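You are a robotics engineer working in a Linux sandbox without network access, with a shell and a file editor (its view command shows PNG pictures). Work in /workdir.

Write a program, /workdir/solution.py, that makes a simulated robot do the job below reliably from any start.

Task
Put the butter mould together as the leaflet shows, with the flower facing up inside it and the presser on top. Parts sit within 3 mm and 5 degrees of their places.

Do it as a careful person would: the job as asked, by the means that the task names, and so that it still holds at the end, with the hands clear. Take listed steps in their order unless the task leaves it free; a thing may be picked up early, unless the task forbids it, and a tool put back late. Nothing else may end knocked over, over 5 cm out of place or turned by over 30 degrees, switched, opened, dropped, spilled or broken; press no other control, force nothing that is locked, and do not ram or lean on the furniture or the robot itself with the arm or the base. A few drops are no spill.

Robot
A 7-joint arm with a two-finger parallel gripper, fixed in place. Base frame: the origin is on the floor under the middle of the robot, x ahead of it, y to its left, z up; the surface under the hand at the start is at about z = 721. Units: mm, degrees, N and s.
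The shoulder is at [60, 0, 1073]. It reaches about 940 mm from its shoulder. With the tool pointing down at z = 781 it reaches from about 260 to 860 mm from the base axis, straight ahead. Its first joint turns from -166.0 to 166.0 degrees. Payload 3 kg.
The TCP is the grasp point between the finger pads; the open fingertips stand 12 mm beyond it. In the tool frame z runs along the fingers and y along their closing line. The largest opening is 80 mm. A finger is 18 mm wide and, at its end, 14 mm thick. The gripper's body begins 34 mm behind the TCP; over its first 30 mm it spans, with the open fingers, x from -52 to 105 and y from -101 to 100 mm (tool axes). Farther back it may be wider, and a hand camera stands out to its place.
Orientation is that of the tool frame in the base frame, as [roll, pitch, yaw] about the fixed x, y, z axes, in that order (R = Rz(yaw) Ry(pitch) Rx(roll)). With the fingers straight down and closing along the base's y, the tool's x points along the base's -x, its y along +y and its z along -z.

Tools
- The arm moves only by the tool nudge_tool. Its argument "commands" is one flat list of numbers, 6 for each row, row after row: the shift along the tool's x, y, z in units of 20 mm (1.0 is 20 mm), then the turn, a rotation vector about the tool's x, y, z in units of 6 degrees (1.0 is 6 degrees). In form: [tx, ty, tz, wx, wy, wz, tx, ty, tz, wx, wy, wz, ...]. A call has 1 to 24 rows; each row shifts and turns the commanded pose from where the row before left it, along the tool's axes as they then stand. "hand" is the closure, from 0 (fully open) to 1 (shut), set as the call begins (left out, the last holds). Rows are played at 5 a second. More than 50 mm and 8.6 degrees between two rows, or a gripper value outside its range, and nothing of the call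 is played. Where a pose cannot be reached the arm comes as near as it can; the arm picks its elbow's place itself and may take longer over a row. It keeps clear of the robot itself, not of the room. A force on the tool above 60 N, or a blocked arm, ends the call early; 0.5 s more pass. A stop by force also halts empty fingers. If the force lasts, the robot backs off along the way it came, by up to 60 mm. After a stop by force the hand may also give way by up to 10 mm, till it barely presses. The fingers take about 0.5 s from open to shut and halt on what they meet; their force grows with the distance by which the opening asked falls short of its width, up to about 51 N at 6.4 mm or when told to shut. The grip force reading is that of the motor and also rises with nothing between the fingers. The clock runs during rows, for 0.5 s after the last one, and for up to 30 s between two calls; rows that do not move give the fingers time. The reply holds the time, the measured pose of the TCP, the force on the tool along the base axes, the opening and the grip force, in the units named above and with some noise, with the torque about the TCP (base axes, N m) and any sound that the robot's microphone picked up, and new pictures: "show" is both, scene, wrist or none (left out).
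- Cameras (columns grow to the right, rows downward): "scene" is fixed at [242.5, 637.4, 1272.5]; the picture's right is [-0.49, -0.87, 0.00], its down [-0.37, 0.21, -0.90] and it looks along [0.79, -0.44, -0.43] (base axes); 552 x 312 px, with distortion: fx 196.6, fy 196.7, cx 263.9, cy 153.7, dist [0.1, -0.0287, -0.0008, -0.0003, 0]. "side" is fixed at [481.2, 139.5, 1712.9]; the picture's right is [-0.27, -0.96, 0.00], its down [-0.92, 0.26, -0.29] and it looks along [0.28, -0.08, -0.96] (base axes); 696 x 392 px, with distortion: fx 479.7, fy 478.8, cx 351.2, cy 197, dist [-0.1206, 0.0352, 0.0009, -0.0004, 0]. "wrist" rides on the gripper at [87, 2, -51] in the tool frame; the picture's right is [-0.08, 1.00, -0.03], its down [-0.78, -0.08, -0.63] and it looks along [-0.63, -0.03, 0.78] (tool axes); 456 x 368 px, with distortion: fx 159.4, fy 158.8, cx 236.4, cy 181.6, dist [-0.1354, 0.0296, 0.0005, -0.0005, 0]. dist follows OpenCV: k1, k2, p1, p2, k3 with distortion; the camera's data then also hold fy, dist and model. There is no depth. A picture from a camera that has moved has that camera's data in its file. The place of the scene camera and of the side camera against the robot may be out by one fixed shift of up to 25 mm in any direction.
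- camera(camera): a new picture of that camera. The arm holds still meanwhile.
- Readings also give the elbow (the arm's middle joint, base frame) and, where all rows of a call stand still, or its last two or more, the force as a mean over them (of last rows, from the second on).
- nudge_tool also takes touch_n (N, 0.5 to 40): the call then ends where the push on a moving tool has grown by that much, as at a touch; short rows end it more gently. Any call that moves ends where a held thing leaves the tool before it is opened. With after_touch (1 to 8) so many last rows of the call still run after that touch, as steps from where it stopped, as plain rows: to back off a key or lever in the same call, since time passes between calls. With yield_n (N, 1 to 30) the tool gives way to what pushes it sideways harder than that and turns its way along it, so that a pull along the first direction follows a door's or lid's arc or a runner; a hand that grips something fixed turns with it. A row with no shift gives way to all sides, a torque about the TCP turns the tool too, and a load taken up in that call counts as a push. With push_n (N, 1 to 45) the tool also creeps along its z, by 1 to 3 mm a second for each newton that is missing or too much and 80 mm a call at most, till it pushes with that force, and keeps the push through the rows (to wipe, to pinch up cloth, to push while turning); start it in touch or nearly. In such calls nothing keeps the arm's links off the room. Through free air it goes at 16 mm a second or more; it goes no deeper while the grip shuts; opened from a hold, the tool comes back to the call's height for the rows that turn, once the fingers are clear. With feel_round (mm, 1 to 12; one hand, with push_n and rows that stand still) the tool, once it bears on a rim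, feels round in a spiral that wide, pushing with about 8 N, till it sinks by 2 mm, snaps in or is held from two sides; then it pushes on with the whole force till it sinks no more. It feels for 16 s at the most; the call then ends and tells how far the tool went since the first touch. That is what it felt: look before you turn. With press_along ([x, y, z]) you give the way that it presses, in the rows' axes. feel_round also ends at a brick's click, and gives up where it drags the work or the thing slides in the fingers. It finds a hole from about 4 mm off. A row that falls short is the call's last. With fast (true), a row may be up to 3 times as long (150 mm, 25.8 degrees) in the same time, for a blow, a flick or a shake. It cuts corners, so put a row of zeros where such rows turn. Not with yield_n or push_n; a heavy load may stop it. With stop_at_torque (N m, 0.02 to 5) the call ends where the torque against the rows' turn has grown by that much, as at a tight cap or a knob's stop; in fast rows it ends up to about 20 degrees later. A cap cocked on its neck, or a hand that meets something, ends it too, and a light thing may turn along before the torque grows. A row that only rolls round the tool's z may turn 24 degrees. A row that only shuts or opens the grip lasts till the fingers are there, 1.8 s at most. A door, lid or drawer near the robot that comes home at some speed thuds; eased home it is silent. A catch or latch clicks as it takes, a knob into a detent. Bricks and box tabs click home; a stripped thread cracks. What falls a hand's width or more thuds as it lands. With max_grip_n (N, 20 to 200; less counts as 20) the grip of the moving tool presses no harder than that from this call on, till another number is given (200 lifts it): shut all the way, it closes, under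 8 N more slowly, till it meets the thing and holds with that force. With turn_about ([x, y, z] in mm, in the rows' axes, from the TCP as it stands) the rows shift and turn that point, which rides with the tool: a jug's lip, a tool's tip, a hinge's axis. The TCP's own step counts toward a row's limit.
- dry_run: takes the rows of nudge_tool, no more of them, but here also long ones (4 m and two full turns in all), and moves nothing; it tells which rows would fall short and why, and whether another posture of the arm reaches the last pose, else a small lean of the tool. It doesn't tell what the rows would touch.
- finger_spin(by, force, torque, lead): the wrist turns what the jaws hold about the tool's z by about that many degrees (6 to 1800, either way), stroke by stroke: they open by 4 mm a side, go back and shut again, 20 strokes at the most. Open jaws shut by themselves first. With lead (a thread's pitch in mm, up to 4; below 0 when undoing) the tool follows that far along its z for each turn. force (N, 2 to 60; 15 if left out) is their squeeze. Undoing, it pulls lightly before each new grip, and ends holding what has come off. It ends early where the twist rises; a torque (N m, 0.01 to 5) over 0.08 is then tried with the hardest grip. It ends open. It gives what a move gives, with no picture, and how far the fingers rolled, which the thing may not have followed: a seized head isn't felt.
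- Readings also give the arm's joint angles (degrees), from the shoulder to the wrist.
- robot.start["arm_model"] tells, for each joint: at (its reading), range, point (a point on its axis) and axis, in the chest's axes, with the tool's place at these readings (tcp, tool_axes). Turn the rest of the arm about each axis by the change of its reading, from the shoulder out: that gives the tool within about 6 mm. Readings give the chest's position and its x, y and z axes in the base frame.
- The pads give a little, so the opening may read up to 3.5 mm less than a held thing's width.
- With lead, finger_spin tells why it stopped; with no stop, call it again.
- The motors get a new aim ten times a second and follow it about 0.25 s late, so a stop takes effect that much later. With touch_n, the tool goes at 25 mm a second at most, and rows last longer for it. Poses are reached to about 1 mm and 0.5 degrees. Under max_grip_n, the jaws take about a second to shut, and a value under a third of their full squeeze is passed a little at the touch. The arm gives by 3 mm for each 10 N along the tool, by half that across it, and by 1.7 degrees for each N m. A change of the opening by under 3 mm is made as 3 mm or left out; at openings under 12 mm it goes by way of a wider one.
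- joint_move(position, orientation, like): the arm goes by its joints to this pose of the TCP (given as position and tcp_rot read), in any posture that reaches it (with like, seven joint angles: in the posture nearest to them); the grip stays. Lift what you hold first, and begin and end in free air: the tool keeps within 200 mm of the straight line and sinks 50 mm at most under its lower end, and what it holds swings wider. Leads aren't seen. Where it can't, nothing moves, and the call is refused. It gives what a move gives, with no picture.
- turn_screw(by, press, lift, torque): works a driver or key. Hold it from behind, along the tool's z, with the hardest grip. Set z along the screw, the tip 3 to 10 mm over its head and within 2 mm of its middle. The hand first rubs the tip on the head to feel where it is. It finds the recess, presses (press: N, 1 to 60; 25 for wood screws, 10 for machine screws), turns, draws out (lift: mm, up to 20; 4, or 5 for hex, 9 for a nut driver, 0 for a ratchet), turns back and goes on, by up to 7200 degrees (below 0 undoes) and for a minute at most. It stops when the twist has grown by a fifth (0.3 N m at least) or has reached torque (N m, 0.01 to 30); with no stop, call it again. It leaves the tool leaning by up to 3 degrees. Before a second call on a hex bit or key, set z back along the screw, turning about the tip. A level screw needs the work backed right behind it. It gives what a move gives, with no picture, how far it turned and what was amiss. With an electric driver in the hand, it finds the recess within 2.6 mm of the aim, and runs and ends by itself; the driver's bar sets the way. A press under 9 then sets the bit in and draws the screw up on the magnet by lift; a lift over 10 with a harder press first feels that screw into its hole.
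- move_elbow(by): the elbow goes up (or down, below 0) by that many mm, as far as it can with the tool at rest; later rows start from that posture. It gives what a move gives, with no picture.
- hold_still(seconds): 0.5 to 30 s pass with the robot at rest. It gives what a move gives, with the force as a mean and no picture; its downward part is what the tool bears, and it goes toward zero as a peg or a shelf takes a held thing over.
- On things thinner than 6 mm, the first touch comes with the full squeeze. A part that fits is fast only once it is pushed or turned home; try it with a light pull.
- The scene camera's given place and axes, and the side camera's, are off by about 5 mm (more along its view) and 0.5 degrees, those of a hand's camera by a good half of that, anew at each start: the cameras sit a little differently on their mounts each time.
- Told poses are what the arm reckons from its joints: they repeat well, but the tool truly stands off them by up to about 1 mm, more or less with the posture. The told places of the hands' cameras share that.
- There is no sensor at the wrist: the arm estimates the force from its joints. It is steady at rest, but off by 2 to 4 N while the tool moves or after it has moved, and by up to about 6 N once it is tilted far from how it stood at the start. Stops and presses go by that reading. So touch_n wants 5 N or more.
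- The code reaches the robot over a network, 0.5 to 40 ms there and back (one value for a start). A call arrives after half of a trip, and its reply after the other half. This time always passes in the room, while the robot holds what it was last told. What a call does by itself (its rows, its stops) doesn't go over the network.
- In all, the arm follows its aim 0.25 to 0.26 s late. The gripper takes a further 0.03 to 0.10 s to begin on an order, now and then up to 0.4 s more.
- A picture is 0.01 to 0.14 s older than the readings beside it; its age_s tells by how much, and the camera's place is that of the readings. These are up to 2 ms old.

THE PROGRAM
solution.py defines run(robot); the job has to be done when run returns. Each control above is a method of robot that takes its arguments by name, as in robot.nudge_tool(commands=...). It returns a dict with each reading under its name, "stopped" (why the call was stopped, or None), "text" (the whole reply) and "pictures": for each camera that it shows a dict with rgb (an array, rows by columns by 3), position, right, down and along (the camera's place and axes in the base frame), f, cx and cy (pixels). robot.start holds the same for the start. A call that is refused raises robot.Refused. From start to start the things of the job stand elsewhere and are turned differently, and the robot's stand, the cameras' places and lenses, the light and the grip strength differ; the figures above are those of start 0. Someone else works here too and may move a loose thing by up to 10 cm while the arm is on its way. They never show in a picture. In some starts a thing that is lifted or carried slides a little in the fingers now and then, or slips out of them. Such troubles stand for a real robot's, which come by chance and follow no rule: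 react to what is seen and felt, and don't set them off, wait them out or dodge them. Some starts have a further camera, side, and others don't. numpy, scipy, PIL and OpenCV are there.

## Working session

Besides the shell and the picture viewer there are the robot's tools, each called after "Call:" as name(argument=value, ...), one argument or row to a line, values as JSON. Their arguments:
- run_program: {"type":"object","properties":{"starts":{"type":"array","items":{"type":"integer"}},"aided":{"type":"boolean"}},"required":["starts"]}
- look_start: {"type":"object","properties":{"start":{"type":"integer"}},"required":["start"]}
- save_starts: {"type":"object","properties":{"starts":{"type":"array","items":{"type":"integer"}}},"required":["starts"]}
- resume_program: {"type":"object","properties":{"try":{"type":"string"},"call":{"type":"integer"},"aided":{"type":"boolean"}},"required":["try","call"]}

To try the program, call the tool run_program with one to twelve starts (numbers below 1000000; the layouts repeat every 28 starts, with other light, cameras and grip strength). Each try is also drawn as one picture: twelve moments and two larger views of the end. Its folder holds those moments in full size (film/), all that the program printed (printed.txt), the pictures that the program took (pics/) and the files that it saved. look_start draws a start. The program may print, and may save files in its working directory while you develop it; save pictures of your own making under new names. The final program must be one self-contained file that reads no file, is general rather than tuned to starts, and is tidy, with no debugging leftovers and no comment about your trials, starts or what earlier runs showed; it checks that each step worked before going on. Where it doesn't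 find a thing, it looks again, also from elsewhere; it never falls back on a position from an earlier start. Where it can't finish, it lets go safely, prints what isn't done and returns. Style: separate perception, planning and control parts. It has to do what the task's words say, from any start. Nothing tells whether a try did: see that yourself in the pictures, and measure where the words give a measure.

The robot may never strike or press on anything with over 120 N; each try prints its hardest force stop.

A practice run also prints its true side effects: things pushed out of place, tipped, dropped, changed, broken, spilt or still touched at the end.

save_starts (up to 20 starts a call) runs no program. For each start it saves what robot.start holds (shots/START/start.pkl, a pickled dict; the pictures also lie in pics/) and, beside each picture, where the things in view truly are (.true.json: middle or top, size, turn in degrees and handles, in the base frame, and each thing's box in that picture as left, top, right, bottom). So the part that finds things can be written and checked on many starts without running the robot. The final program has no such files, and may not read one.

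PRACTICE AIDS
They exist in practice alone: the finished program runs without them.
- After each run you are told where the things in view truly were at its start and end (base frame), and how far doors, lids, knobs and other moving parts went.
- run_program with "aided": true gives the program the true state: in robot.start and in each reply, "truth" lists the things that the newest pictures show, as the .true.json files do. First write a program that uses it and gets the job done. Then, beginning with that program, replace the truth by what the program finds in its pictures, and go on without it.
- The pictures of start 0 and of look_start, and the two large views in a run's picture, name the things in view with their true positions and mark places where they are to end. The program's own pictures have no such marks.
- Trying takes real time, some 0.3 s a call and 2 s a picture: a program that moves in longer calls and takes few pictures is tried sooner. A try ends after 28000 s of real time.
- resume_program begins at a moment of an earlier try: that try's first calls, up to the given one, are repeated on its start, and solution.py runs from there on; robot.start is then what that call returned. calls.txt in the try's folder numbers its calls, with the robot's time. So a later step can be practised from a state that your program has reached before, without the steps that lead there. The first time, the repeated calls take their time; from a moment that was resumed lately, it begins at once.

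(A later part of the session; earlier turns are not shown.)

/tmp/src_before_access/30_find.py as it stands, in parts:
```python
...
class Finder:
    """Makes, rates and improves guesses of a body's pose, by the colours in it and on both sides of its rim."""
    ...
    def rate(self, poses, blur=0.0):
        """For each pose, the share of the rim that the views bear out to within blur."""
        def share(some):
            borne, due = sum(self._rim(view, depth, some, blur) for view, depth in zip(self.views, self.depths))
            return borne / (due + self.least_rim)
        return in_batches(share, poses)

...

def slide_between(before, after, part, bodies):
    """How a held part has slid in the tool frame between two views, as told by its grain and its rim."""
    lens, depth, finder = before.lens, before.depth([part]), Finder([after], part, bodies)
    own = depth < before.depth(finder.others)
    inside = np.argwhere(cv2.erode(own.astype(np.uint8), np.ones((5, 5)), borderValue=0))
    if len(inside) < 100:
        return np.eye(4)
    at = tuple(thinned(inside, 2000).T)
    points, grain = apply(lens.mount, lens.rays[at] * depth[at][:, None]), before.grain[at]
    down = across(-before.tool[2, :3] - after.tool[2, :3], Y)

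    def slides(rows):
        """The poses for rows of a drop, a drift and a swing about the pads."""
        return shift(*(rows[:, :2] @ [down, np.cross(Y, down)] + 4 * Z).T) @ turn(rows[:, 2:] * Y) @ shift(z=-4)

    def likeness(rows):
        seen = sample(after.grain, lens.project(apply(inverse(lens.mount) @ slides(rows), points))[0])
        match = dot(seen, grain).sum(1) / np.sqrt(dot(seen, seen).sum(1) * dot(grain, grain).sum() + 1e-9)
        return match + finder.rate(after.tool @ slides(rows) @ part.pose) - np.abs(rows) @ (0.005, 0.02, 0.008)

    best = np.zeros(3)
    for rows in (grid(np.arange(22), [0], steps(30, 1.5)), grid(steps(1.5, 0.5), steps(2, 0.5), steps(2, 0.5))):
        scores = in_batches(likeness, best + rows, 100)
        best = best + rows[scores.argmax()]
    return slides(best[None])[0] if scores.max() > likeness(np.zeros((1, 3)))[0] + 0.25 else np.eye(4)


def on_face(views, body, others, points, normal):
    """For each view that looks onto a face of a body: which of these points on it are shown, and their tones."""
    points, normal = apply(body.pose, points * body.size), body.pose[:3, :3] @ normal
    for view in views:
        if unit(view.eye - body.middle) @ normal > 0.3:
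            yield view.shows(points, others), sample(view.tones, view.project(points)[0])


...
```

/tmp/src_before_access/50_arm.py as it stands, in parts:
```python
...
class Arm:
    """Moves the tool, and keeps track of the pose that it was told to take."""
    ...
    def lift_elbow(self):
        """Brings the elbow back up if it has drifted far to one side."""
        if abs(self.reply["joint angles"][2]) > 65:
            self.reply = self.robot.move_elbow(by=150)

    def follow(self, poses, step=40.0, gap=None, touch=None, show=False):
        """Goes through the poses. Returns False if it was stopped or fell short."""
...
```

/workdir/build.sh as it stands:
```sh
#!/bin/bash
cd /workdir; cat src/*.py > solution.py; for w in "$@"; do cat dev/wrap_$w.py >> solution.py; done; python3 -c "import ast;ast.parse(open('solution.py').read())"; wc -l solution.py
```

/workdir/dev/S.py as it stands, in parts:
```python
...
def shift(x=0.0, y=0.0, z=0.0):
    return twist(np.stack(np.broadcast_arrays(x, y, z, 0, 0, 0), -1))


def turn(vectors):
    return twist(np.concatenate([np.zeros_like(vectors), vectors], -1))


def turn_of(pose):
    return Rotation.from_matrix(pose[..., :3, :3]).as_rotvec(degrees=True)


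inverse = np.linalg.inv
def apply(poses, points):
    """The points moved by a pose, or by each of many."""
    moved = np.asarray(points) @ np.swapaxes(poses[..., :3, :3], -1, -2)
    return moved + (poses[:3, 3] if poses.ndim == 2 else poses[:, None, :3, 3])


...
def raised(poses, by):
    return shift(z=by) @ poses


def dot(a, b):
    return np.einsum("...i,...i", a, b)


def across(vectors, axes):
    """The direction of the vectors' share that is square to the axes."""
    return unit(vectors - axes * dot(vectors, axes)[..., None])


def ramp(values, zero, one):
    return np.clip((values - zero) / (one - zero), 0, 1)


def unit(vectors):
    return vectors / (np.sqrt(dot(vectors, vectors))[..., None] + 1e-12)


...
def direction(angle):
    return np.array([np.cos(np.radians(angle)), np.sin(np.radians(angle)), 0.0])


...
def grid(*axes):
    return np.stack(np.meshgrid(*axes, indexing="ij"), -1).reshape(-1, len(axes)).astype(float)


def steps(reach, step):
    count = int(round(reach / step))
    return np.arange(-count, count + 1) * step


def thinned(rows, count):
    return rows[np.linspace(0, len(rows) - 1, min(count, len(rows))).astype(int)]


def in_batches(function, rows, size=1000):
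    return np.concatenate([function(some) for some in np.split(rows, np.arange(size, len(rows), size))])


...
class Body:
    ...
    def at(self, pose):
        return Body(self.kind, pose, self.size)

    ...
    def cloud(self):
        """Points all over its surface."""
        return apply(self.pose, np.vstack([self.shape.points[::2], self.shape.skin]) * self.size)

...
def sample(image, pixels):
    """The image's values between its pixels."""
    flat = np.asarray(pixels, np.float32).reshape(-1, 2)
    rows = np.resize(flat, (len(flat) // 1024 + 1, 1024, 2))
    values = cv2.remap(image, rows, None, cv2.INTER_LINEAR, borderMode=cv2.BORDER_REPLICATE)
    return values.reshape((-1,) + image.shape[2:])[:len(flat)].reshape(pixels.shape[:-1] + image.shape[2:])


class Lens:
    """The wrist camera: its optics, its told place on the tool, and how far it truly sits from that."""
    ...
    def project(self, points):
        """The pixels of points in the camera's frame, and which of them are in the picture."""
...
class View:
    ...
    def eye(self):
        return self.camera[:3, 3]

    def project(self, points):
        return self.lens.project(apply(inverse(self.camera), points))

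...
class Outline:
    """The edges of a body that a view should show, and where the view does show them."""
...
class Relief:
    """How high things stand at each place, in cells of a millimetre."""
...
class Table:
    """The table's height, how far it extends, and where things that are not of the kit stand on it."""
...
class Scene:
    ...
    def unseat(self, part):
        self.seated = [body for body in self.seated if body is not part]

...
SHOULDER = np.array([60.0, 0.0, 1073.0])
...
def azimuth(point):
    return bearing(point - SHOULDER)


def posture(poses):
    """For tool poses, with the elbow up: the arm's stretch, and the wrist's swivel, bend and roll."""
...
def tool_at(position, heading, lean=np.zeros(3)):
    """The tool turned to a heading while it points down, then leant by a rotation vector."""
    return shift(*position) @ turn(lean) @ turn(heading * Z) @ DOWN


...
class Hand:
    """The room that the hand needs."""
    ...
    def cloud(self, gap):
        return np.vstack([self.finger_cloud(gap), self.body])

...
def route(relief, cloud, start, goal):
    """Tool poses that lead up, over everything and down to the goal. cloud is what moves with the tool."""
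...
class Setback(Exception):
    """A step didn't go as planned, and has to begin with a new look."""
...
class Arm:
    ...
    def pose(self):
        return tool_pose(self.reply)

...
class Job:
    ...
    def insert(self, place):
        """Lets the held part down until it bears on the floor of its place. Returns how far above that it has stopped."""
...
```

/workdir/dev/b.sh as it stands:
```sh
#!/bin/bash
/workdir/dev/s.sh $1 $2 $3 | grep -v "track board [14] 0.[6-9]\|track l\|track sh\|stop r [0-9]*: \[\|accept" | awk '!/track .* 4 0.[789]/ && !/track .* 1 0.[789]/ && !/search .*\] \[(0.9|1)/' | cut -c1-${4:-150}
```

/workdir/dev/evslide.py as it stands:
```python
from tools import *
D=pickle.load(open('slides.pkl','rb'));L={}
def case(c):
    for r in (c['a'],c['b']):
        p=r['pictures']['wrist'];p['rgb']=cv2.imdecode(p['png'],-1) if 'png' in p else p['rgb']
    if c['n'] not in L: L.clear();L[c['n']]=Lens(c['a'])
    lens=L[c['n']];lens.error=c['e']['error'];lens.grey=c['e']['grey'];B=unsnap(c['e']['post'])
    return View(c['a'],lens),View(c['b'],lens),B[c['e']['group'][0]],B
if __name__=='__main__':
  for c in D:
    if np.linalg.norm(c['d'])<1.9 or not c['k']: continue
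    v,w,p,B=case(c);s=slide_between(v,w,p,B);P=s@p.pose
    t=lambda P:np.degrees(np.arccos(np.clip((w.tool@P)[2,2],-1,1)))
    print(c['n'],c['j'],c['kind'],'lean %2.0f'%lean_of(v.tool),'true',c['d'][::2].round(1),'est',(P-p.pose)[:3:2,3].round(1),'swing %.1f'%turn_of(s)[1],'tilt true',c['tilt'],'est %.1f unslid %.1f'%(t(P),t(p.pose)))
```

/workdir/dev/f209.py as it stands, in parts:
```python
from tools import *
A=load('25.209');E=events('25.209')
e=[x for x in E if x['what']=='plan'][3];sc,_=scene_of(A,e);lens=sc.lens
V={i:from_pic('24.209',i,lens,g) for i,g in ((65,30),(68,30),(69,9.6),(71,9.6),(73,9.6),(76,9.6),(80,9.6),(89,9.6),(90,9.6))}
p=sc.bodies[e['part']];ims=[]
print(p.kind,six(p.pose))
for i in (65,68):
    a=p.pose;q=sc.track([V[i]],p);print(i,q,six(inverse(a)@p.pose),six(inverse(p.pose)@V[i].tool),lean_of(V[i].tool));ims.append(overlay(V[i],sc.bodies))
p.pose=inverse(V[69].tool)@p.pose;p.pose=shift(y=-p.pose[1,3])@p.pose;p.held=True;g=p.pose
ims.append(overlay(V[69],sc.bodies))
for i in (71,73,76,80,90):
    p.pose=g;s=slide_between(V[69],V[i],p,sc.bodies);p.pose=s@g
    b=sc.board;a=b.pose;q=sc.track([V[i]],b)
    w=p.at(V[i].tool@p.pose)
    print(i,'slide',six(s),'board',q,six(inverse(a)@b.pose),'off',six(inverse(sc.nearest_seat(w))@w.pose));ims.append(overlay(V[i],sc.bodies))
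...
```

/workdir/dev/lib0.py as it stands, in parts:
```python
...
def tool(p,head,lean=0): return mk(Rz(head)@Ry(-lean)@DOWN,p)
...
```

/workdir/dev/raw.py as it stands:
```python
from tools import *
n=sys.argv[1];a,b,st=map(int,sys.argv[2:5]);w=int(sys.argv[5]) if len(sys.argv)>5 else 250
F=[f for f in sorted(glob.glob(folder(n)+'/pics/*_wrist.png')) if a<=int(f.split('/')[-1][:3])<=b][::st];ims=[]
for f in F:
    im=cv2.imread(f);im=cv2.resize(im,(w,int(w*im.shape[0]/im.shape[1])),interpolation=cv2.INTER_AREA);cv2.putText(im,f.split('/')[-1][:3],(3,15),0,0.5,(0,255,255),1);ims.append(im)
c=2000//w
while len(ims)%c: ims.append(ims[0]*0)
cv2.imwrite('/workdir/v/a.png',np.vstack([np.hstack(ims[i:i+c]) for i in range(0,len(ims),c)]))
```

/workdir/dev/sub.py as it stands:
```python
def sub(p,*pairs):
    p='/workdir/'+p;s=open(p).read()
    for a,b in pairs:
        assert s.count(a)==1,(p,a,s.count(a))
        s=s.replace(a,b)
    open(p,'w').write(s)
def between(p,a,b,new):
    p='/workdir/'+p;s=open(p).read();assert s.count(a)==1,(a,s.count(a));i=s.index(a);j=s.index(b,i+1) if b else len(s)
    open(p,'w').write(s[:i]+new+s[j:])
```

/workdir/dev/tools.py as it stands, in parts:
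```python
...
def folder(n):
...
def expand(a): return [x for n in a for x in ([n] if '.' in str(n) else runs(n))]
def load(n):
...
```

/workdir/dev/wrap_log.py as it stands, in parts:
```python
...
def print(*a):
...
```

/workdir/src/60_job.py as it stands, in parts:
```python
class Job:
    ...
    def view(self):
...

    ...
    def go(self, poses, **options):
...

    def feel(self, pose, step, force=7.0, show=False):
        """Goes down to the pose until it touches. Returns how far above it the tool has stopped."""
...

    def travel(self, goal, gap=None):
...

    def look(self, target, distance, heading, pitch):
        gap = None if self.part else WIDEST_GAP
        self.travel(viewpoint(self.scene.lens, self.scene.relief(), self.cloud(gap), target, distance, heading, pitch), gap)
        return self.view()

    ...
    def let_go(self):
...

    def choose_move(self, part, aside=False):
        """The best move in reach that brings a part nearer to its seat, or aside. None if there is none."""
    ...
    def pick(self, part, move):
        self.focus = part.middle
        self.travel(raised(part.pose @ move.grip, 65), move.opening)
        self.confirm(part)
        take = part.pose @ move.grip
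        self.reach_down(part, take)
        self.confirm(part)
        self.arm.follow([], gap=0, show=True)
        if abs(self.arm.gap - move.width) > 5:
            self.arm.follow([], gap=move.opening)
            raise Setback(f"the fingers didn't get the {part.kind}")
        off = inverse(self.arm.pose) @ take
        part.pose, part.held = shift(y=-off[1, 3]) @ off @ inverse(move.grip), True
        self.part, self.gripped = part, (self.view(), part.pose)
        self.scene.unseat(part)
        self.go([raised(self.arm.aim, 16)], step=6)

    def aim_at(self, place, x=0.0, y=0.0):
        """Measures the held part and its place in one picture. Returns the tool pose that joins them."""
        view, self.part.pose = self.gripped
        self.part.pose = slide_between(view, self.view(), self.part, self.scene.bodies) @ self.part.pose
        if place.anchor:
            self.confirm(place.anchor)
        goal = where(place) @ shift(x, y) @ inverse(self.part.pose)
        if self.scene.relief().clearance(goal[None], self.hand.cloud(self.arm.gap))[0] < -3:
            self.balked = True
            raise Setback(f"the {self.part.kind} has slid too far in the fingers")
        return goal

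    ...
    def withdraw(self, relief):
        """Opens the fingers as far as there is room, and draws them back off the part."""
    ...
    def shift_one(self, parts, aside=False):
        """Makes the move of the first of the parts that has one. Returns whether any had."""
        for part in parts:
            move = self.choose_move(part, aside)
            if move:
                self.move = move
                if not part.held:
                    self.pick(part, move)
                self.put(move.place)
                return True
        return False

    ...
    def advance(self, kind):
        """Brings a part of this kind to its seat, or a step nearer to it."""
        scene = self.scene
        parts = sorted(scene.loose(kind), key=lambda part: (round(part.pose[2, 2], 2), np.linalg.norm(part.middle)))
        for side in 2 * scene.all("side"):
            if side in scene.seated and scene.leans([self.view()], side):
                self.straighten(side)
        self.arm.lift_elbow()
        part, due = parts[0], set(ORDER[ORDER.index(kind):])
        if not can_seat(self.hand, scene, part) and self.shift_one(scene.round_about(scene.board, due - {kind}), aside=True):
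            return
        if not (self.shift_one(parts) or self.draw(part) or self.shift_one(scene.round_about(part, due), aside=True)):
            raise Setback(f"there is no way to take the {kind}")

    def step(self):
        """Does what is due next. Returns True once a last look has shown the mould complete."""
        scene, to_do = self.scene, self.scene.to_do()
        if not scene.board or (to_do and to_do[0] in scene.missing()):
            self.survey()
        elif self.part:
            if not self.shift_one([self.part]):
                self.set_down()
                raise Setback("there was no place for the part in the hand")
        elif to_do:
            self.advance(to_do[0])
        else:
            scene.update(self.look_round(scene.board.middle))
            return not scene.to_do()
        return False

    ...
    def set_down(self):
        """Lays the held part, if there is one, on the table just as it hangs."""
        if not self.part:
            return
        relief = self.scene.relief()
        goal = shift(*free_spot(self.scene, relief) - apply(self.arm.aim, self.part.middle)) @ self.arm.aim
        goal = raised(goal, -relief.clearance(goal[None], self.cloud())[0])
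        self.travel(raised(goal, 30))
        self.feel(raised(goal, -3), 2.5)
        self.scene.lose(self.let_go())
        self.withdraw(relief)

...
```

```bash
cd /workdir && python3 - <<'EOF'
import sys; sys.path.insert(0,'dev')
from sub import *
sub('src/30_find.py',('''as told by its grain and its rim."""''','''as told by its grain and its edges."""'''),
('''    down = across(-before.tool[2, :3] - after.tool[2, :3], Y)
''','''    down = across(-before.tool[2, :3] - after.tool[2, :3], Y)
    outline = Outline(after, part.at(after.tool @ part.pose), [])
    edges, slopes = outline.slopes()
    telling = outline.worth * (1 - (unit(slopes) @ after.tool[:3, 1]) ** 2)
    # An end held by its faces is seen edge on, which shows little but the drop.
    doubt = 10 if part.kind == "end" and abs(part.pose[1, 1]) > 0.9 else 1
'''),
('''        seen = sample(after.grain, lens.project(apply(inverse(lens.mount) @ slides(rows), points))[0])
''','''        poses = after.tool @ slides(rows)
        seen = sample(after.grain, after.project(apply(poses, points))[0])
'''),
('''        return match + finder.rate(after.tool @ slides(rows) @ part.pose) - np.abs(rows) @ (0.005, 0.02, 0.008)
''','''        pixels = after.project(apply(poses @ inverse(after.tool), edges))[0]
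        step = (sample(after.tones, pixels + 1.2 * outline.normals) - sample(after.tones, pixels - 1.2 * outline.normals)) * (1, 2, 2)
        match += ramp(np.sqrt(dot(step, step)), 0.05, 0.35) @ telling / (telling.sum() + 4)
        return match + finder.rate(poses @ part.pose) - np.abs(rows) @ (0.005, 0.02 * doubt, 0.008 * doubt)
'''),('''[0] + 0.25 else np.eye(4)''','''[0] + 0.35 else np.eye(4)'''))
EOF
cd dev; cat > ev2.py <<'EOF'
from evslide import *
h=int(sys.argv[1]);n=0
for c in [c for i,c in enumerate(D) if c['d'][2]>1.7 or i%2==0][h::2]:
    v,w,p,B=case(c);s=slide_between(v,w,p,B);P=s@p.pose;n+=1
    t=lambda P:np.degrees(np.arccos(np.clip((w.tool@P)[2,2],-1,1)))
    if c['d'][2]>2.4 or np.abs(s-np.eye(4)).max()>1e-6: print('SLID' if c['d'][2]>2.4 else 'firm',c['kind'],c['n'],c['j'],'true',c['d'][::2].round(1),'est',(P-p.pose)[:3:2,3].round(1),'swing %.1f'%turn_of(s)[1],'tilt',c['tilt'],'est %.1f unslid %.1f'%(t(P),t(p.pose)))
print('n',n)
EOF
(python3 ev2.py 0 & python3 ev2.py 1; wait) | sort; python3 f209.py | grep slide | cut -c1-70
cd ..; cat > solution.py <<'EOF'
def run(robot):
    s=robot.start
    print(s['position'],s['tcp_rot'],s['joint angles'],s['elbow'],s['stopped']);print(s['text'][-500:])
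EOF
sed -n 88,122p runs/024_start209/calls.txt | tr '\n' ';'
```

```text
SLID end 10.15 63 true [-1.4 12.1] est [-0. 11.] swing 0.0 tilt 0 est 0.2 unslid 0.2
SLID end 10.15 64 true [-1.1 11.5] est [ 1.6 10.9] swing 1.0 tilt 14 est 13.4 unslid 14.4
SLID end 25.209 54 true [-1.  16.4] est [-0. 16.] swing 0.0 tilt 1 est 0.1 unslid 0.1
SLID end 25.209 55 true [-1.  16.2] est [0. 0.] swing 0.0 tilt 1 est 0.0 unslid 0.0
SLID plate 13.21 36 true [-0.5  2.6] est [-1.1  3.2] swing -1.5 tilt 1 est 1.6 unslid 0.1
SLID plate 13.21 37 true [-0.9  2.5] est [-0.3  2.1] swing -1.5 tilt 0 est 0.4 unslid 1.1
SLID plate 15.30 40 true [1.3 5.5] est [-0.  5.] swing -1.0 tilt 1 est 1.1 unslid 0.1
SLID plate 15.30 42 true [-0.4 10.1] est [-1.1 10. ] swing -1.5 tilt 1 est 1.5 unslid 0.1
SLID plate 15.34 28 true [1.1 3.5] est [0.7 3.3] swing 1.5 tilt 2 est 1.6 unslid 0.2
SLID plate 15.34 29 true [1.  3.4] est [0.7 2.9] swing 2.0 tilt 0 est 0.1 unslid 1.9
SLID plate 8.13 20 true [-1.5  2.8] est [-0.   2.7] swing -4.0 tilt 4 est 3.9 unslid 0.1
SLID plate 8.13 21 true [-1.6  2.6] est [-0.5  2.7] swing -4.0 tilt 4 est 3.7 unslid 0.3
SLID side 13.21 63 true [0.2 3.4] est [-0.2  4.4] swing -2.5 tilt 90 est 90.0 unslid 90.0
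SLID side 13.21 64 true [0.1 3.7] est [0.4 3.6] swing -3.0 tilt 90 est 90.1 unslid 90.1
SLID side 14.51 71 true [-3.1 14.2] est [-3.6 14.8] swing 1.0 tilt 0 est 1.1 unslid 0.2
SLID side 14.51 72 true [-3.7 13.4] est [-3.9 12.4] swing 0.0 tilt 1 est 0.6 unslid 0.6
SLID side 15.33 44 true [ 1.4 14.1] est [ 1.7 10.4] swing -1.0 tilt 1 est 0.9 unslid 0.2
SLID side 15.33 45 true [ 1.8 13.6] est [-1.3  7.6] swing -6.0 tilt 1 est 5.9 unslid 0.2
SLID yoke 11.20 192 true [0.2 2.9] est [-1.   2.3] swing 0.5 tilt 90 est 90.0 unslid 90.0
SLID yoke 11.20 193 true [0.1 3. ] est [-0.4  0.9] swing 0.0 tilt 90 est 90.0 unslid 90.0
SLID yoke 13.24 157 true [-2.4  2.8] est [0. 0.] swing 0.0 tilt 45 est 40.8 unslid 40.8
SLID yoke 13.24 158 true [-2.   3.2] est [0. 0.] swing 0.0 tilt 20 est 16.1 unslid 16.1
SLID yoke 15.37 82 true [0.8 2.7] est [0.4 4. ] swing 3.5 tilt 4 est 3.4 unslid 0.1
SLID yoke 15.37 83 true [0.5 2.8] est [-0.2  3.5] swing 2.5 tilt 0 est 2.2 unslid 4.7
SLID yoke 16.46 79 true [0.8 5.2] est [-1.8  5.8] swing -4.0 tilt 3 est 4.0 unslid 0.1
SLID yoke 16.46 80 true [0.6 4.8] est [-1.1  4.6] swing -4.0 tilt 1 est 0.6 unslid 4.6
SLID yoke 17.55 174 true [0.7 5.1] est [0.3 4.6] swing 2.0 tilt 3 est 2.2 unslid 0.3
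SLID yoke 17.55 175 true [1.5 4.9] est [1.2 3.7] swing 2.5 tilt 1 est 0.5 unslid 2.0
SLID yoke 9.15 108 true [0.2 5.9] est [-0.2  5. ] swing -0.5 tilt 0 est 0.5 unslid 0.1
SLID yoke 9.15 109 true [-0.5  5.3] est [-0.2  4.5] swing -0.5 tilt 0 est 0.5 unslid 0.1
firm end 23.126 136 true [-1.  -0.3] est [0.  2.5] swing 0.0 tilt 1 est 0.4 unslid 0.4
firm plate 11.24 32 true [ 0.1 -0. ] est [-0.6 -0.7] swing -1.0 tilt 0 est 0.9 unslid 0.1
firm plate 12.25 113 true [0.1 0.3] est [2. 0.] swing 2.0 tilt 92 est 88.2 unslid 90.2
firm plate 15.33 33 true [0.4 0.1] est [-0.  -0.5] swing 0.0 tilt 0 est 0.1 unslid 0.1
firm plate 15.43 28 true [-0.1 -0. ] est [ 0.2 -0.5] swing 0.0 tilt 0 est 0.2 unslid 0.2
firm plate 20.113 19 true [-0.8  0.2] est [-0.5 -0.1] swing -0.5 tilt 0 est 0.3 unslid 0.2
firm plate 20.117 21 true [ 0.4 -0.5] est [ 0.1 -0.9] swing -0.5 tilt 0 est 0.3 unslid 0.2
firm plate 21.120 20 true [1.  1.3] est [1.4 0.2] swing 3.0 tilt 1 est 0.4 unslid 3.3
firm plate 22.123 388 true [-0.9  0.2] est [1.  0.2] swing 0.5 tilt 0 est 0.5 unslid 0.0
firm presser 11.20 292 true [-0.2  1. ] est [-0.9  1.8] swing -1.5 tilt 97 est 97.3 unslid 98.8
firm presser 17.55 231 true [ 1.6 -0.6] est [-0.8 -0.9] swing -2.0 tilt 3 est 0.5 unslid 2.5
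firm presser 17.57 205 true [ 0.2 -0.2] est [-1.  -0.3] swing -2.5 tilt 4 est 1.2 unslid 3.7
firm side 10.6 44 true [ 0.6 -0.2] est [-0.5  0.5] swing 0.0 tilt 0 est 0.2 unslid 0.2
firm side 14.28 81 true [-0.8  0.8] est [-0.4  1.6] swing -0.5 tilt 0 est 0.5 unslid 0.1
firm side 14.31 285 true [1.8 0.3] est [-0.6  1.4] swing 0.0 tilt 1 est 0.6 unslid 0.6
firm side 21.119 45 true [0.2 0.3] est [-0.5  0. ] swing 0.0 tilt 0 est 0.4 unslid 0.4
firm side 21.121 46 true [-0.3  0.2] est [-1.   0.6] swing 0.0 tilt 0 est 0.1 unslid 0.1
firm side 22.123 90 true [-0.1 -0.3] est [-1.1  0.5] swing -0.5 tilt 0 est 0.4 unslid 0.1
firm side 8.16 36 true [-0.7  0.5] est [-0.5  0.5] swing 0.0 tilt 0 est 0.1 unslid 0.1
firm yoke 14.31 157 true [0.4 0.6] est [ 0.8 -1.3] swing 0.5 tilt 90 est 89.7 unslid 89.7
firm yoke 15.40 125 true [0.5 0.2] est [-0.7 -0.4] swing -0.5 tilt 0 est 0.4 unslid 0.2
firm yoke 17.54 160 true [0.5 1.9] est [0.2 3. ] swing 4.0 tilt 4 est 3.9 unslid 0.2
firm yoke 19.110 167 true [0.2 0.1] est [-1.6  0.3] swing -0.5 tilt 1 est 0.5 unslid 0.0
firm yoke 19.110 191 true [0.1 0.8] est [-0.5  2.4] swing 1.5 tilt 2 est 1.4 unslid 0.2
firm yoke 23.123 233 true [0.3 0.1] est [-1.1  0.9] swing 0.0 tilt 2 est 0.1 unslid 0.1
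firm yoke 23.125 262 true [-0.1 -0.1] est [-0.8 -0.1] swing -1.0 tilt 0 est 0.9 unslid 0.1
n 401
n 401
71 slide [-0.02  0.   15.5   0.    0.    0.  ] board 0.752243236605262
73 slide [ 0.54  0.   15.49  0.    1.    0.  ] board 0.731059889780753
76 slide [ 1.26  0.   14.44  0.    0.    0.  ] board 0.762786499737335
80 slide [0. 0. 0. 0. 0. 0.] board 0.7844967619543586 [ -2.38 -10.7   
90 slide [-0.01  0.    4.5   0.    0.    0.  ] board 0.758325711977509
88 220.3 s nudge_tool;89 223.6 s nudge_tool;90 227.8 s nudge_tool;91 231.2 s nudge_tool;92 256.5 s dry_run;93 258.3 s nudge_tool;94 260.1 s nudge_tool;95 261.3 s nudge_tool;96 262.6 s nudge_tool;97 264.2 s nudge_tool;98 267.8 s nudge_tool;99 271.8 s nudge_tool;100 275.2 s nudge_tool;101 300.7 s nudge_tool;102 303.1 s nudge_tool;103 304.2 s nudge_tool;104 306.0 s nudge_tool;105 310.6 s nudge_tool;106 313.4 s nudge_tool;107 316.4 s nudge_tool;108 320.8 s nudge_tool;109 323.2 s nudge_tool;110 325.6 s nudge_tool;111 327.9 s nudge_tool;112 331.7 s nudge_tool;113 335.9 s nudge_tool;114 339.3 s nudge_tool;115 348.7 s dry_run;116 354.3 s nudge_tool;117 357.8 s nudge_tool;118 358.6 s nudge_tool;119 362.1 s nudge_tool;120 363.3 s nudge_tool;121 364.7 s nudge_tool;122 367.0 s nudge_tool;
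```

Call:
resume_program(
  try="024_start209",
  call=97,
)

```text
start 209: the program ran to its end; ended at 264 s after 0 calls; force stops 0; side effects: bm end0 is still touched; picture: runs/026_start209/film.png
truly, at the start (base frame, mm): mould board middle [585.0, 44.0, 722.0], turned 16.0 degrees; mould side middle [726.0, 190.0, 749.0], turned 173.0 degrees; mould end middle [778.0, -21.0, 744.0], turned -100.0 degrees; mould yoke middle [500.0, -186.0, 731.0], turned -91.0 degrees; mould side middle [733.0, 248.0, 749.0], turned -7.0 degrees; mould end middle [789.0, 35.0, 744.0], turned -100.0 degrees; mould yoke middle [589.0, -262.0, 731.0], turned 168.0 degrees; flower plate middle [779.0, -281.0, 719.0], turned -108.0 degrees; butter presser middle [699.0, -214.0, 751.0], turned -115.0 degrees; long drying stand middle [729.0, 219.0, 720.0], turned -7.0 degrees; short drying stand middle [784.0, 7.0, 720.0], turned 80.0 degrees; stoneware butter crock middle [728.0, 539.0, 782.0], turned -95.0 degrees
truly, at the end (base frame, mm): mould board middle [584.0, 56.0, 722.0], turned 20.0 degrees; mould side middle [595.0, 25.0, 755.0], turned 20.0 degrees; mould end middle [783.0, 16.0, 862.0], turned -99.0 degrees; mould yoke middle [500.0, -186.0, 731.0], turned -91.0 degrees; mould side middle [573.0, 88.0, 755.0], turned -160.0 degrees; mould end middle [807.0, 36.0, 744.0], turned -96.0 degrees; mould yoke middle [589.0, -262.0, 731.0], turned 168.0 degrees; flower plate middle [585.0, 57.0, 740.0], turned 20.0 degrees; butter presser middle [772.0, -168.0, 751.0], turned -117.0 degrees; short drying stand middle [804.0, 7.0, 720.0], turned 84.0 degrees; butter mould leaflet middle [1012.0, 41.0, 847.0], turned -93.0 degrees;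 long drying stand middle [729.0, 218.0, 720.0], turned -7.0 degrees; stoneware butter crock middle [1007.0, 374.0, 796.0], turned -105.0 degrees
[796.3, 14.1, 887.0] [-179.8, 0.2, -9.3] [-9.1, 46.3, 13.8, 77.7, -11.5, 57.5, -163.9] [343.0, -25.1, 1233.0] None
time: 264.2
position: [796.3, 14.1, 887.0]
tcp_rot: [-179.8, 0.2, -9.3]
ft_force: [-1.6, -0.7, 0.3]
mean force: [-1.84, -0.38, 0.86]
wrist_torque: [0.15, -0.09, 0.08]
finger_gap: 8.8
gripper_force: 28.8
joint angles: [-9.1, 46.3, 13.8, 77.7, -11.5, 57.5, -163.9]
elbow: [343.0, -25.1, 1233.0]
joints allow a turn about the tool's z of: [310.0, -50.0]
chest position: [0.1, -0.0, 1073.0]
chest axes: [[1.0, 0.0, 0.0], [0.0, 1.0, 0.0], [0.0, 0.0, 1.0]]
```

```bash
cd /workdir && python3 - <<'EOF'
import sys; sys.path.insert(0,'dev')
from sub import *
between('src/30_find.py','def slide_between(','def on_face(','''def held_pose(before, gripped, after, part, bodies):
    """The pose of a held part that may have slid since the view in which it was gripped, as told by its grain and its edges."""
    lens, depth, finder = before.lens, before.depth([part.at(before.tool @ gripped)]), Finder([after], part, bodies)
    own = depth < before.depth(finder.others)
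    inside = np.argwhere(cv2.erode(own.astype(np.uint8), np.ones((5, 5)), borderValue=0))
    outline = Outline(after, part.at(after.tool @ gripped), [])
    if len(inside) < 100 or not len(outline.points):
        return part.pose
    at = tuple(thinned(inside, 2000).T)
    points, grain = apply(inverse(gripped) @ lens.mount, lens.rays[at] * depth[at][:, None]), before.grain[at]
    telling = outline.worth * (1 - (unit(outline.slopes()[1]) @ after.tool[:3, 1]) ** 2)
    down = across(-before.tool[2, :3] - after.tool[2, :3], Y)
    # An end held by its faces is seen edge on, which shows little but the drop.
    doubt = 10 if part.kind == "end" and abs(gripped[1, 1]) > 0.9 else 1

    def slid(rows):
        """The poses for rows of a drop, a drift and a swing about the pads."""
        return shift(*(rows[:, :2] @ [down, np.cross(Y, down)] + 4 * Z).T) @ turn(rows[:, 2:] * Y) @ shift(z=-4) @ gripped

    def likeness(poses):
        poses = after.tool @ poses
        seen = sample(after.grain, after.project(apply(poses, points))[0])
        match = dot(seen, grain).sum(1) / np.sqrt(dot(seen, seen).sum(1) * dot(grain, grain).sum() + 1e-9)
        pixels, aside = after.project(apply(poses, outline.points * part.size))[0], 1.2 * outline.normals
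        step = np.linalg.norm((sample(after.tones, pixels + aside) - sample(after.tones, pixels - aside)) * (1, 2, 2), axis=-1)
        return match + finder.rate(poses) + ramp(step, 0.05, 0.35) @ telling / (telling.sum() + 4)

    best = np.zeros(3)
    for rows in (grid(np.arange(22), [0], steps(30, 1.5)), grid(steps(1.5, 0.5), steps(2, 0.5), steps(2, 0.5))):
        rows = rows + best
        scores = in_batches(likeness, slid(rows), 100) - np.abs(rows) @ (0.005, 0.02 * doubt, 0.008 * doubt)
        best = rows[scores.argmax()]
    clear = np.abs(best).max() >= 2 and scores.max() > likeness(part.pose[None])[0] + 0.3
    return slid(best[None])[0] if clear else part.pose


''')
sub('src/60_job.py',('''        view, self.part.pose = self.gripped
        self.part.pose = slide_between(view, self.view(), self.part, self.scene.bodies) @ self.part.pose
''','''        self.part.pose = held_pose(*self.gripped, self.view(), self.part, self.scene.bodies)
'''))
EOF
cd dev; cat > ev2.py <<'EOF'
from evslide import *
from itertools import groupby
h=int(sys.argv[1]);n=0
for G in [list(g) for _,g in groupby(D,lambda c:(c['n'],c['i']))][h::2]:
  P=None
  for c in G:
    v,w,p,B=case(c);g=p.pose
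    if P is not None: p.pose=P
    P=held_pose(v,g,w,p,B);s=P@inverse(g);n+=1
    t=lambda P:np.degrees(np.arccos(np.clip((w.tool@P)[2,2],-1,1)))
  if c['d'][2]>2.4 or np.abs(s-np.eye(4)).max()>1e-6: print('SLID' if c['d'][2]>2.4 else 'firm',c['kind'],c['n'],c['j'],'true',c['d'][::2].round(1),'est',(P-g)[:3:2,3].round(1),'swing %.1f'%turn_of(s)[1],'tilt',c['tilt'],'est %.1f unslid %.1f'%(t(P),t(g)))
print('n',n)
EOF
(python3 ev2.py 0 & python3 ev2.py 1; wait) | sort
sed -i 's/p.pose=g;s=slide_between(V\[69\],V\[i\],p,sc.bodies);p.pose=s@g/p.pose=held_pose(V[69],g,V[i],p,sc.bodies);s=p.pose@inverse(g)/' f209.py; python3 f209.py | grep slide | cut -c1-55
cd ..; cat > solution.py <<'EOF'
def run(robot):
    s=robot.start
    print(s['position'],s['tcp_rot'],s['joint angles'],s['elbow'],s['stopped'],[(k,v) for k,v in s.items() if 'reach' in k or 'short' in k])
EOF
```

```text
SLID end 10.15 64 true [-1.1 11.5] est [-0. 11.] swing 0.0 tilt 14 est 14.4 unslid 14.4
SLID end 25.209 55 true [-1.  16.2] est [-0.  7.] swing 0.0 tilt 1 est 0.0 unslid 0.0
SLID plate 13.21 37 true [-0.9  2.5] est [-1.1  3.2] swing -1.5 tilt 0 est 0.4 unslid 1.1
SLID plate 15.30 42 true [-0.4 10.1] est [-1.1 10. ] swing -1.5 tilt 1 est 1.5 unslid 0.1
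SLID plate 15.34 29 true [1.  3.4] est [0.7 2.9] swing 2.0 tilt 0 est 0.1 unslid 1.9
SLID plate 8.13 21 true [-1.6  2.6] est [-0.   2.7] swing -4.0 tilt 4 est 3.7 unslid 0.3
SLID side 13.21 64 true [0.1 3.7] est [-0.2  4.4] swing -2.5 tilt 90 est 90.1 unslid 90.1
SLID side 14.51 72 true [-3.7 13.4] est [-3.6 14.8] swing 1.0 tilt 1 est 1.6 unslid 0.6
SLID side 15.33 45 true [ 1.8 13.6] est [ 1.7 10.4] swing -1.0 tilt 1 est 0.9 unslid 0.2
SLID yoke 11.20 193 true [0.1 3. ] est [-1.   2.3] swing 0.5 tilt 90 est 90.0 unslid 90.0
SLID yoke 13.24 158 true [-2.   3.2] est [0. 0.] swing 0.0 tilt 20 est 16.1 unslid 16.1
SLID yoke 15.37 83 true [0.5 2.8] est [0.4 4. ] swing 3.5 tilt 0 est 1.2 unslid 4.7
SLID yoke 16.46 80 true [0.6 4.8] est [-1.8  5.8] swing -4.0 tilt 1 est 0.6 unslid 4.6
SLID yoke 17.55 175 true [1.5 4.9] est [0.3 4.6] swing 2.0 tilt 1 est 0.0 unslid 2.0
SLID yoke 9.15 109 true [-0.5  5.3] est [-0.2  5. ] swing -0.5 tilt 0 est 0.5 unslid 0.1
firm end 14.51 124 true [0.2 0.7] est [-0.  3.] swing 0.0 tilt 0 est 0.1 unslid 0.1
firm end 23.126 136 true [-1.  -0.3] est [0.  2.5] swing 0.0 tilt 1 est 0.4 unslid 0.4
firm plate 11.24 33 true [0.3 1.5] est [0.2 1.1] swing 3.0 tilt 3 est 3.1 unslid 0.1
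firm plate 12.25 113 true [0.1 0.3] est [2. 0.] swing 2.0 tilt 92 est 88.2 unslid 90.2
firm plate 21.120 20 true [1.  1.3] est [0.2 1.3] swing 3.0 tilt 1 est 0.4 unslid 3.3
firm presser 11.20 293 true [-0.3  1.1] est [-0.6  3.2] swing -1.5 tilt 98 est 98.6 unslid 100.1
firm presser 17.55 231 true [ 1.6 -0.6] est [-1.8  0.4] swing -3.0 tilt 3 est 0.5 unslid 2.5
firm presser 17.57 205 true [ 0.2 -0.2] est [-2.5  1.7] swing -2.5 tilt 4 est 1.2 unslid 3.7
firm side 11.21 101 true [ 0.1 -0.1] est [-0.7  2.4] swing 0.0 tilt 0 est 0.2 unslid 0.2
firm side 22.123 77 true [0.9 1.2] est [-1.8 -0.7] swing -3.0 tilt 0 est 3.1 unslid 0.1
firm yoke 10.9 97 true [1.2 1.1] est [0.7 0.4] swing 2.0 tilt 2 est 2.0 unslid 0.0
firm yoke 11.22 110 true [-0.2 -0.2] est [1.6 0.4] swing -1.0 tilt 1 est 0.8 unslid 0.2
firm yoke 16.50 106 true [-0.5  1.5] est [-1.6  1.6] swing -4.0 tilt 1 est 0.8 unslid 3.2
firm yoke 17.54 160 true [0.5 1.9] est [-1.   2.3] swing 3.0 tilt 4 est 2.9 unslid 0.2
firm yoke 19.110 191 true [0.1 0.8] est [-0.8  2.4] swing 0.5 tilt 2 est 0.4 unslid 0.2
firm yoke 23.125 237 true [-2.5  2.2] est [-1.5  1.5] swing -0.5 tilt 90 est 90.2 unslid 90.2
n 783
n 784
71 slide [-0.02  0.   15.5   0.    0.   -0.  ] board 0.
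73 slide [-0.02  0.   15.5   0.    0.   -0.  ] board 0.
76 slide [-0.02  0.   15.5   0.    0.   -0.  ] board 0.
80 slide [-0.02  0.   15.5   0.    0.   -0.  ] board 0.
90 slide [-0.01  0.    4.5   0.    0.   -0.  ] board 0.
```

Call:
resume_program(
  try="024_start209",
  call=95,
)

```text
start 209: the program ran to its end; ended at 261 s after 0 calls; force stops 0; side effects: bm end0 is still touched; picture: runs/027_start209/film.png
truly, at the start (base frame, mm): mould board middle [585.0, 44.0, 722.0], turned 16.0 degrees; mould side middle [726.0, 190.0, 749.0], turned 173.0 degrees; mould end middle [778.0, -21.0, 744.0], turned -100.0 degrees; mould yoke middle [500.0, -186.0, 731.0], turned -91.0 degrees; mould side middle [733.0, 248.0, 749.0], turned -7.0 degrees; mould end middle [789.0, 35.0, 744.0], turned -100.0 degrees; mould yoke middle [589.0, -262.0, 731.0], turned 168.0 degrees; flower plate middle [779.0, -281.0, 719.0], turned -108.0 degrees; butter presser middle [699.0, -214.0, 751.0], turned -115.0 degrees; long drying stand middle [729.0, 219.0, 720.0], turned -7.0 degrees; short drying stand middle [784.0, 7.0, 720.0], turned 80.0 degrees; stoneware butter crock middle [728.0, 539.0, 782.0], turned -95.0 degrees
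truly, at the end (base frame, mm): mould board middle [584.0, 56.0, 722.0], turned 20.0 degrees; mould side middle [595.0, 25.0, 755.0], turned 20.0 degrees; mould end middle [788.0, -20.0, 754.0], turned -96.0 degrees; mould yoke middle [500.0, -186.0, 731.0], turned -91.0 degrees; mould side middle [573.0, 88.0, 755.0], turned -160.0 degrees; mould end middle [807.0, 35.0, 744.0], turned -96.0 degrees; mould yoke middle [589.0, -262.0, 731.0], turned 168.0 degrees; flower plate middle [585.0, 57.0, 740.0], turned 20.0 degrees; butter presser middle [772.0, -168.0, 751.0], turned -117.0 degrees; short drying stand middle [804.0, 7.0, 720.0], turned 84.0 degrees; butter mould leaflet middle [1012.0, 41.0, 847.0], turned -93.0 degrees; long drying stand middle [729.0, 218.0, 720.0], turned -7.0 degrees; stoneware butter crock middle [964.0, -398.0, 782.0], turned -36.0 degrees; stoneware butter crock middle [1007.0, 374.0, 796.0], turned -105.0 degrees
[800.9, -21.6, 779.5] [180.0, 0.0, -6.4] [-10.1, 57.7, 11.6, 73.9, -13.0, 49.6, -169.0] [368.0, -38.1, 1173.9] None []
```

Call:
resume_program(
  try="024_start209",
  call=151,
)

```text
start 209: the program ran to its end; ended at 486 s after 0 calls; force stops 0; side effects: none; picture: runs/028_start209/film.png
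truly, at the start (base frame, mm): mould board middle [585.0, 44.0, 722.0], turned 16.0 degrees; mould side middle [726.0, 190.0, 749.0], turned 173.0 degrees; mould end middle [778.0, -21.0, 744.0], turned -100.0 degrees; mould yoke middle [500.0, -186.0, 731.0], turned -91.0 degrees; mould side middle [733.0, 248.0, 749.0], turned -7.0 degrees; mould end middle [789.0, 35.0, 744.0], turned -100.0 degrees; mould yoke middle [589.0, -262.0, 731.0], turned 168.0 degrees; flower plate middle [779.0, -281.0, 719.0], turned -108.0 degrees; butter presser middle [699.0, -214.0, 751.0], turned -115.0 degrees; long drying stand middle [729.0, 219.0, 720.0], turned -7.0 degrees; short drying stand middle [784.0, 7.0, 720.0], turned 80.0 degrees; stoneware butter crock middle [728.0, 539.0, 782.0], turned -95.0 degrees
truly, at the end (base frame, mm): mould board middle [563.0, 29.0, 722.0], turned 173.0 degrees; mould side middle [567.0, 59.0, 754.0], turned 173.0 degrees; mould end middle [431.0, 322.0, 716.0], turned -172.0 degrees; mould yoke middle [500.0, -186.0, 731.0], turned -91.0 degrees; mould side middle [563.0, 5.0, 764.0], turned -8.0 degrees; mould end middle [807.0, 36.0, 744.0], turned -96.0 degrees; mould yoke middle [589.0, -262.0, 731.0], turned 168.0 degrees; flower plate middle [603.0, 413.0, 719.0], turned -83.0 degrees; butter presser middle [772.0, -168.0, 751.0], turned -117.0 degrees; short drying stand middle [804.0, 7.0, 720.0], turned 84.0 degrees; long drying stand middle [729.0, 218.0, 720.0], turned -7.0 degrees; butter mould leaflet middle [1012.0, 41.0, 847.0], turned -93.0 degrees
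[577.0, -37.2, 878.3] [179.8, -25.2, 104.2] [122.5, -25.7, -132.0, 126.6, 5.6, 46.6, 60.9] [212.0, -124.1, 1334.0] None []
```

```bash
cd /workdir && python3 - <<'EOF'
import sys; sys.path.insert(0,'dev')
from sub import *
between('src/50_arm.py','    def lift_elbow(self):','    def follow(','''    @property
    def twisted(self):
        """Whether the upper arm has turned far about itself, which brings the elbow down to one side."""
        return abs(self.reply["joint angles"][2]) > 65

    def untwist(self):
        """Takes the same pose with the elbow up. The tool swings about meanwhile."""
        position, angles = self.reply["position"], self.reply["joint angles"]
        like = [float(angle) for angle in (azimuth(position), 0, 0, angles[3], 0, angles[5], posture(self.pose)[3])]
        try:
            self.reply = self.robot.joint_move(position=position, orientation=self.reply["tcp_rot"], like=like)
        except self.robot.Refused:
            self.reply = self.robot.move_elbow(by=150)
        self.aim, self.doubt = self.pose, np.ones(2)

''')
EOF
cat > dev/wrap_exp.py <<'EOF'

def run(robot):
    a=Arm(robot);p=lambda:print(a.reply['position'],a.reply['tcp_rot'],a.reply['joint angles'],a.reply['elbow'],a.reply['stopped'],a.reply['time'])
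    p();h=Hand(Lens(robot.nudge_tool(commands=[0]*6,show='wrist')))
    a.follow(route(Relief(Table(711),[]),h.cloud(80),a.aim,tool_at((560,0,1100),45)));p()
    a.untwist();p();print(a.twisted)
EOF
./build.sh exp; cd dev; python3 - <<'EOF'
from tools import *
for n in expand(['15','16','17','20','21','22','23']):
    A=pickle.load(open(folder(n)+'/log.pkl','rb'));q=np.array([r['joint angles'] for r in A if 'joint angles' in r])
    print(n,int(np.abs(q[:,2]).max()),np.abs(q[:,2]).argmax(),sum(r.get('call',[0])[0]=='move_elbow' for r in A),end=' | ')
EOF
```

```text
1906 solution.py
15.30 48 0 0 | 15.33 57 4 0 | 15.34 47 2 0 | 15.35 52 2 0 | 15.36 38 2 0 | 15.37 65 2 0 | 15.38 27 4 0 | 15.39 50 69 0 | 15.40 55 149 0 | 15.41 65 89 1 | 15.43 24 4 0 | 15.44 28 82 0 | 16.33 57 4 0 | 16.40 43 104 0 | 16.45 56 98 0 | 16.46 46 45 0 | 16.47 30 106 0 | 16.48 42 73 0 | 16.49 70 154 1 | 16.50 55 10 0 | 16.52 54 10 0 | 16.53 33 111 0 | 17.42 48 177 0 | 17.54 39 219 0 | 17.55 45 206 0 | 17.56 82 264 0 | 17.57 56 116 0 | 17.59 39 127 0 | 20.102 33 11 0 | 20.112 37 4 0 | 20.113 27 11 0 | 20.114 53 51 0 | 20.115 47 0 0 | 20.116 49 4 0 | 20.117 35 4 0 | 20.118 31 107 0 | 21.107 50 118 0 | 21.119 24 6 0 | 21.120 46 23 0 | 21.121 30 149 0 | 22.122 30 4 0 | 22.123 70 64 1 | 22.124 55 171 0 | 23.123 30 174 0 | 23.125 70 259 1 | 23.126 95 249 0 | 23.127 36 11 0 | 
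```

Call:
resume_program(
  try="024_start209",
  call=151,
)

```text
start 209: the program ran to its end; ended at 496 s after 3 calls; force stops 0; side effects: none; picture: runs/029_start209/film.png
truly, at the start (base frame, mm): mould board middle [585.0, 44.0, 722.0], turned 16.0 degrees; mould side middle [726.0, 190.0, 749.0], turned 173.0 degrees; mould end middle [778.0, -21.0, 744.0], turned -100.0 degrees; mould yoke middle [500.0, -186.0, 731.0], turned -91.0 degrees; mould side middle [733.0, 248.0, 749.0], turned -7.0 degrees; mould end middle [789.0, 35.0, 744.0], turned -100.0 degrees; mould yoke middle [589.0, -262.0, 731.0], turned 168.0 degrees; flower plate middle [779.0, -281.0, 719.0], turned -108.0 degrees; butter presser middle [699.0, -214.0, 751.0], turned -115.0 degrees; long drying stand middle [729.0, 219.0, 720.0], turned -7.0 degrees; short drying stand middle [784.0, 7.0, 720.0], turned 80.0 degrees; stoneware butter crock middle [728.0, 539.0, 782.0], turned -95.0 degrees
truly, at the end (base frame, mm): mould board middle [563.0, 29.0, 722.0], turned 173.0 degrees; mould side middle [567.0, 59.0, 754.0], turned 173.0 degrees; mould end middle [431.0, 322.0, 716.0], turned -172.0 degrees; mould yoke middle [500.0, -186.0, 731.0], turned -91.0 degrees; mould side middle [563.0, 5.0, 764.0], turned -8.0 degrees; mould end middle [807.0, 36.0, 744.0], turned -96.0 degrees; mould yoke middle [589.0, -262.0, 731.0], turned 168.0 degrees; flower plate middle [603.0, 413.0, 719.0], turned -83.0 degrees; butter presser middle [772.0, -168.0, 751.0], turned -117.0 degrees
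[577.0, -37.2, 878.3] [179.8, -25.2, 104.2] [122.5, -25.7, -132.0, 126.6, 5.6, 46.6, 60.9] [212.0, -124.1, 1334.0] None 486.4
[560.2, 1.1, 1100.5] [-179.9, -0.3, -134.7] [118.9, 17.7, -123.3, 124.2, 15.8, 66.6, -57.4] [95.0, 80.0, 1388.0] None 491.3
[560.2, 0.9, 1100.5] [179.9, -0.3, -134.6] [1.4, -9.1, -1.2, 124.5, -0.4, 65.0, -45.1] [91.0, -1.0, 1397.9] None 495.6
False
```

```bash
cd /workdir && python3 - <<'EOF'
import sys; sys.path.insert(0,'dev')
from sub import *
sub('src/60_job.py',('''        self.arm.lift_elbow()
''',''),
('''    def look(self, target, distance, heading, pitch):
''','''    def untwist(self):
        """Brings the elbow back up if need be, high over the table."""
        if self.arm.twisted:
            out = azimuth(self.arm.aim[:3, 3])
            self.travel(tool_at(SHOULDER + 500 * direction(out) + 30 * Z, out + 45))
            self.arm.untwist()

    def look(self, target, distance, heading, pitch):
'''),
('''        for part in parts:
            move = self.choose_move(part, aside)
''','''        self.untwist()
        for part in parts:
            move = self.choose_move(part, aside)
'''),
('''        self.scene.unseat(part)
        self.go([raised(self.arm.aim, 16)], step=6)
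''','''        self.lift(part)

    def lift(self, part):
        """Lifts the gripped part clear. If the board comes up with it, both are put back."""
        scene, seated = self.scene, part in self.scene.seated
        scene.unseat(part)
        self.go([raised(self.arm.aim, 16)], step=6, show=seated)
        if seated and not scene.lies_still([self.view()], scene.board):
            self.feel(raised(self.arm.aim, -16), 2.5, 12)
            relief = scene.relief()
            scene.seated.append(self.let_go())
            self.withdraw(relief)
            raise Setback(f"the {part.kind} sticks in its seat")
'''),
('''        self.feel(raised(goal, -3), 2.5)
        self.scene.lose''','''        self.feel(raised(goal, -12), 2.5)
        self.scene.lose'''),
('''            if not self.shift_one([self.part]):
''','''            if (self.balked and self.move.place.anchor is not scene.board) or not self.shift_one([self.part]):
'''))
EOF
dev/b.sh 23.126 215 275 175; sed -n '/    def quality/,/^def /p' src/30_find.py; cd dev; python3 raw.py 23.126 250 320 1 250
```

```text
[220] stop r 4: the held thing left the tool; the commande [830.8, -73.1, 851.3] [0.3, -1.6, -1.3] 0.00
[220] let go end [-28.5 253.7 75.5 2.4 -2.2 1.8] [ -8 51 2 76 11 44 -61]
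[220] PRINT Looking again: the end has slipped out of the fingers.
[225] search end [914 20 741] [0 0 1] [0.86 0.61]
[225] search presser [778 61 753] [0 0 1] [0.89]
[225] UPDATE todo 4 missing []
[225] can_seat end True 0.64
[226] MOVE end [914 20 741] up [ 0 0 -1] grip [-19 -1 -22] [ 0.1 -0.97 0.22] lean 28 66 open 29 [713 30 43 -93] [472 72 70 23] to None [-1 0 0]
[236] let go end [ -4.2 333 -20.4 -58.6 75.5 58.5] [ 15 40 19 126 63 60 27]
[238] PRINT Looking again: the end is not where it was.
[243] UPDATE todo 4 missing []
[243] can_seat end True 0.63
[244] MOVE end [320 390 742] up [-1 0 -0] grip [-8 0 23] [0 1 0] lean 50 40 open 29 [502 48 63 -22] [ 631 73 25 -103] to short stand [ 0 0 1]
[251] PRINT Looking again: the short stand is not where it was.
[256] search presser [779 61 753] [0 0 1] [0.83 0.78 0.75 0.59]
[256] UPDATE todo 4 missing []
[258] let go end [ 4.7 -332.9 -8.5 24.5 46 -56.1] [ 0 40 52 136 -80 39 -49]
[270] track board 6 0.86 [ 0.5 0.4 0 0 0 -0.1]
[270] track side 6 0.88 [ 0.5 -0.1 0.1 0 0 0 ]
[270] track side 6 0.86 [-0.2 -0.1 0.2 0.1 0.1 0 ]
[270] track end 6 0.87 [ 0 -0.1 0 0.1 0 0 ]
[270] track yoke 6 0.94 [ 0.4 0.1 0 0 0 -0.4]
[270] track yoke 6 0.92 [ 1 0.3 0 0 0 0.2]
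[270] track plate 6 0.85 [-0.4 -1 0 0 0 -0.1]
[270] track presser 6 0.86 [-2 -0.4 0 0 0 0.3]
[270] UPDATE todo 4 missing []
[270] CAL [-0.99 -1.29 0.69 -0.03 0.19 0.04] 0.93 715.19 [186.5 186.7] []
[270] can_seat end True 0.67
[271] MOVE end [299 399 741] up [0 0 1] grip [ 0 0 14] [0 1 0] lean 15 15 open 29 [420 35 25 40] [498 9 42 -17] to board [0 0 1]
    def quality(self, pose):
        """How well the views bear out the body in this pose, by its colours and its edges."""
        seen, due = edges_seen(self.views, self.body.at(pose), self.others)
        return (self.rate(pose[None], 1.2)[0] + seen / (due + 2)) / 2


def carry(group, pose):
```

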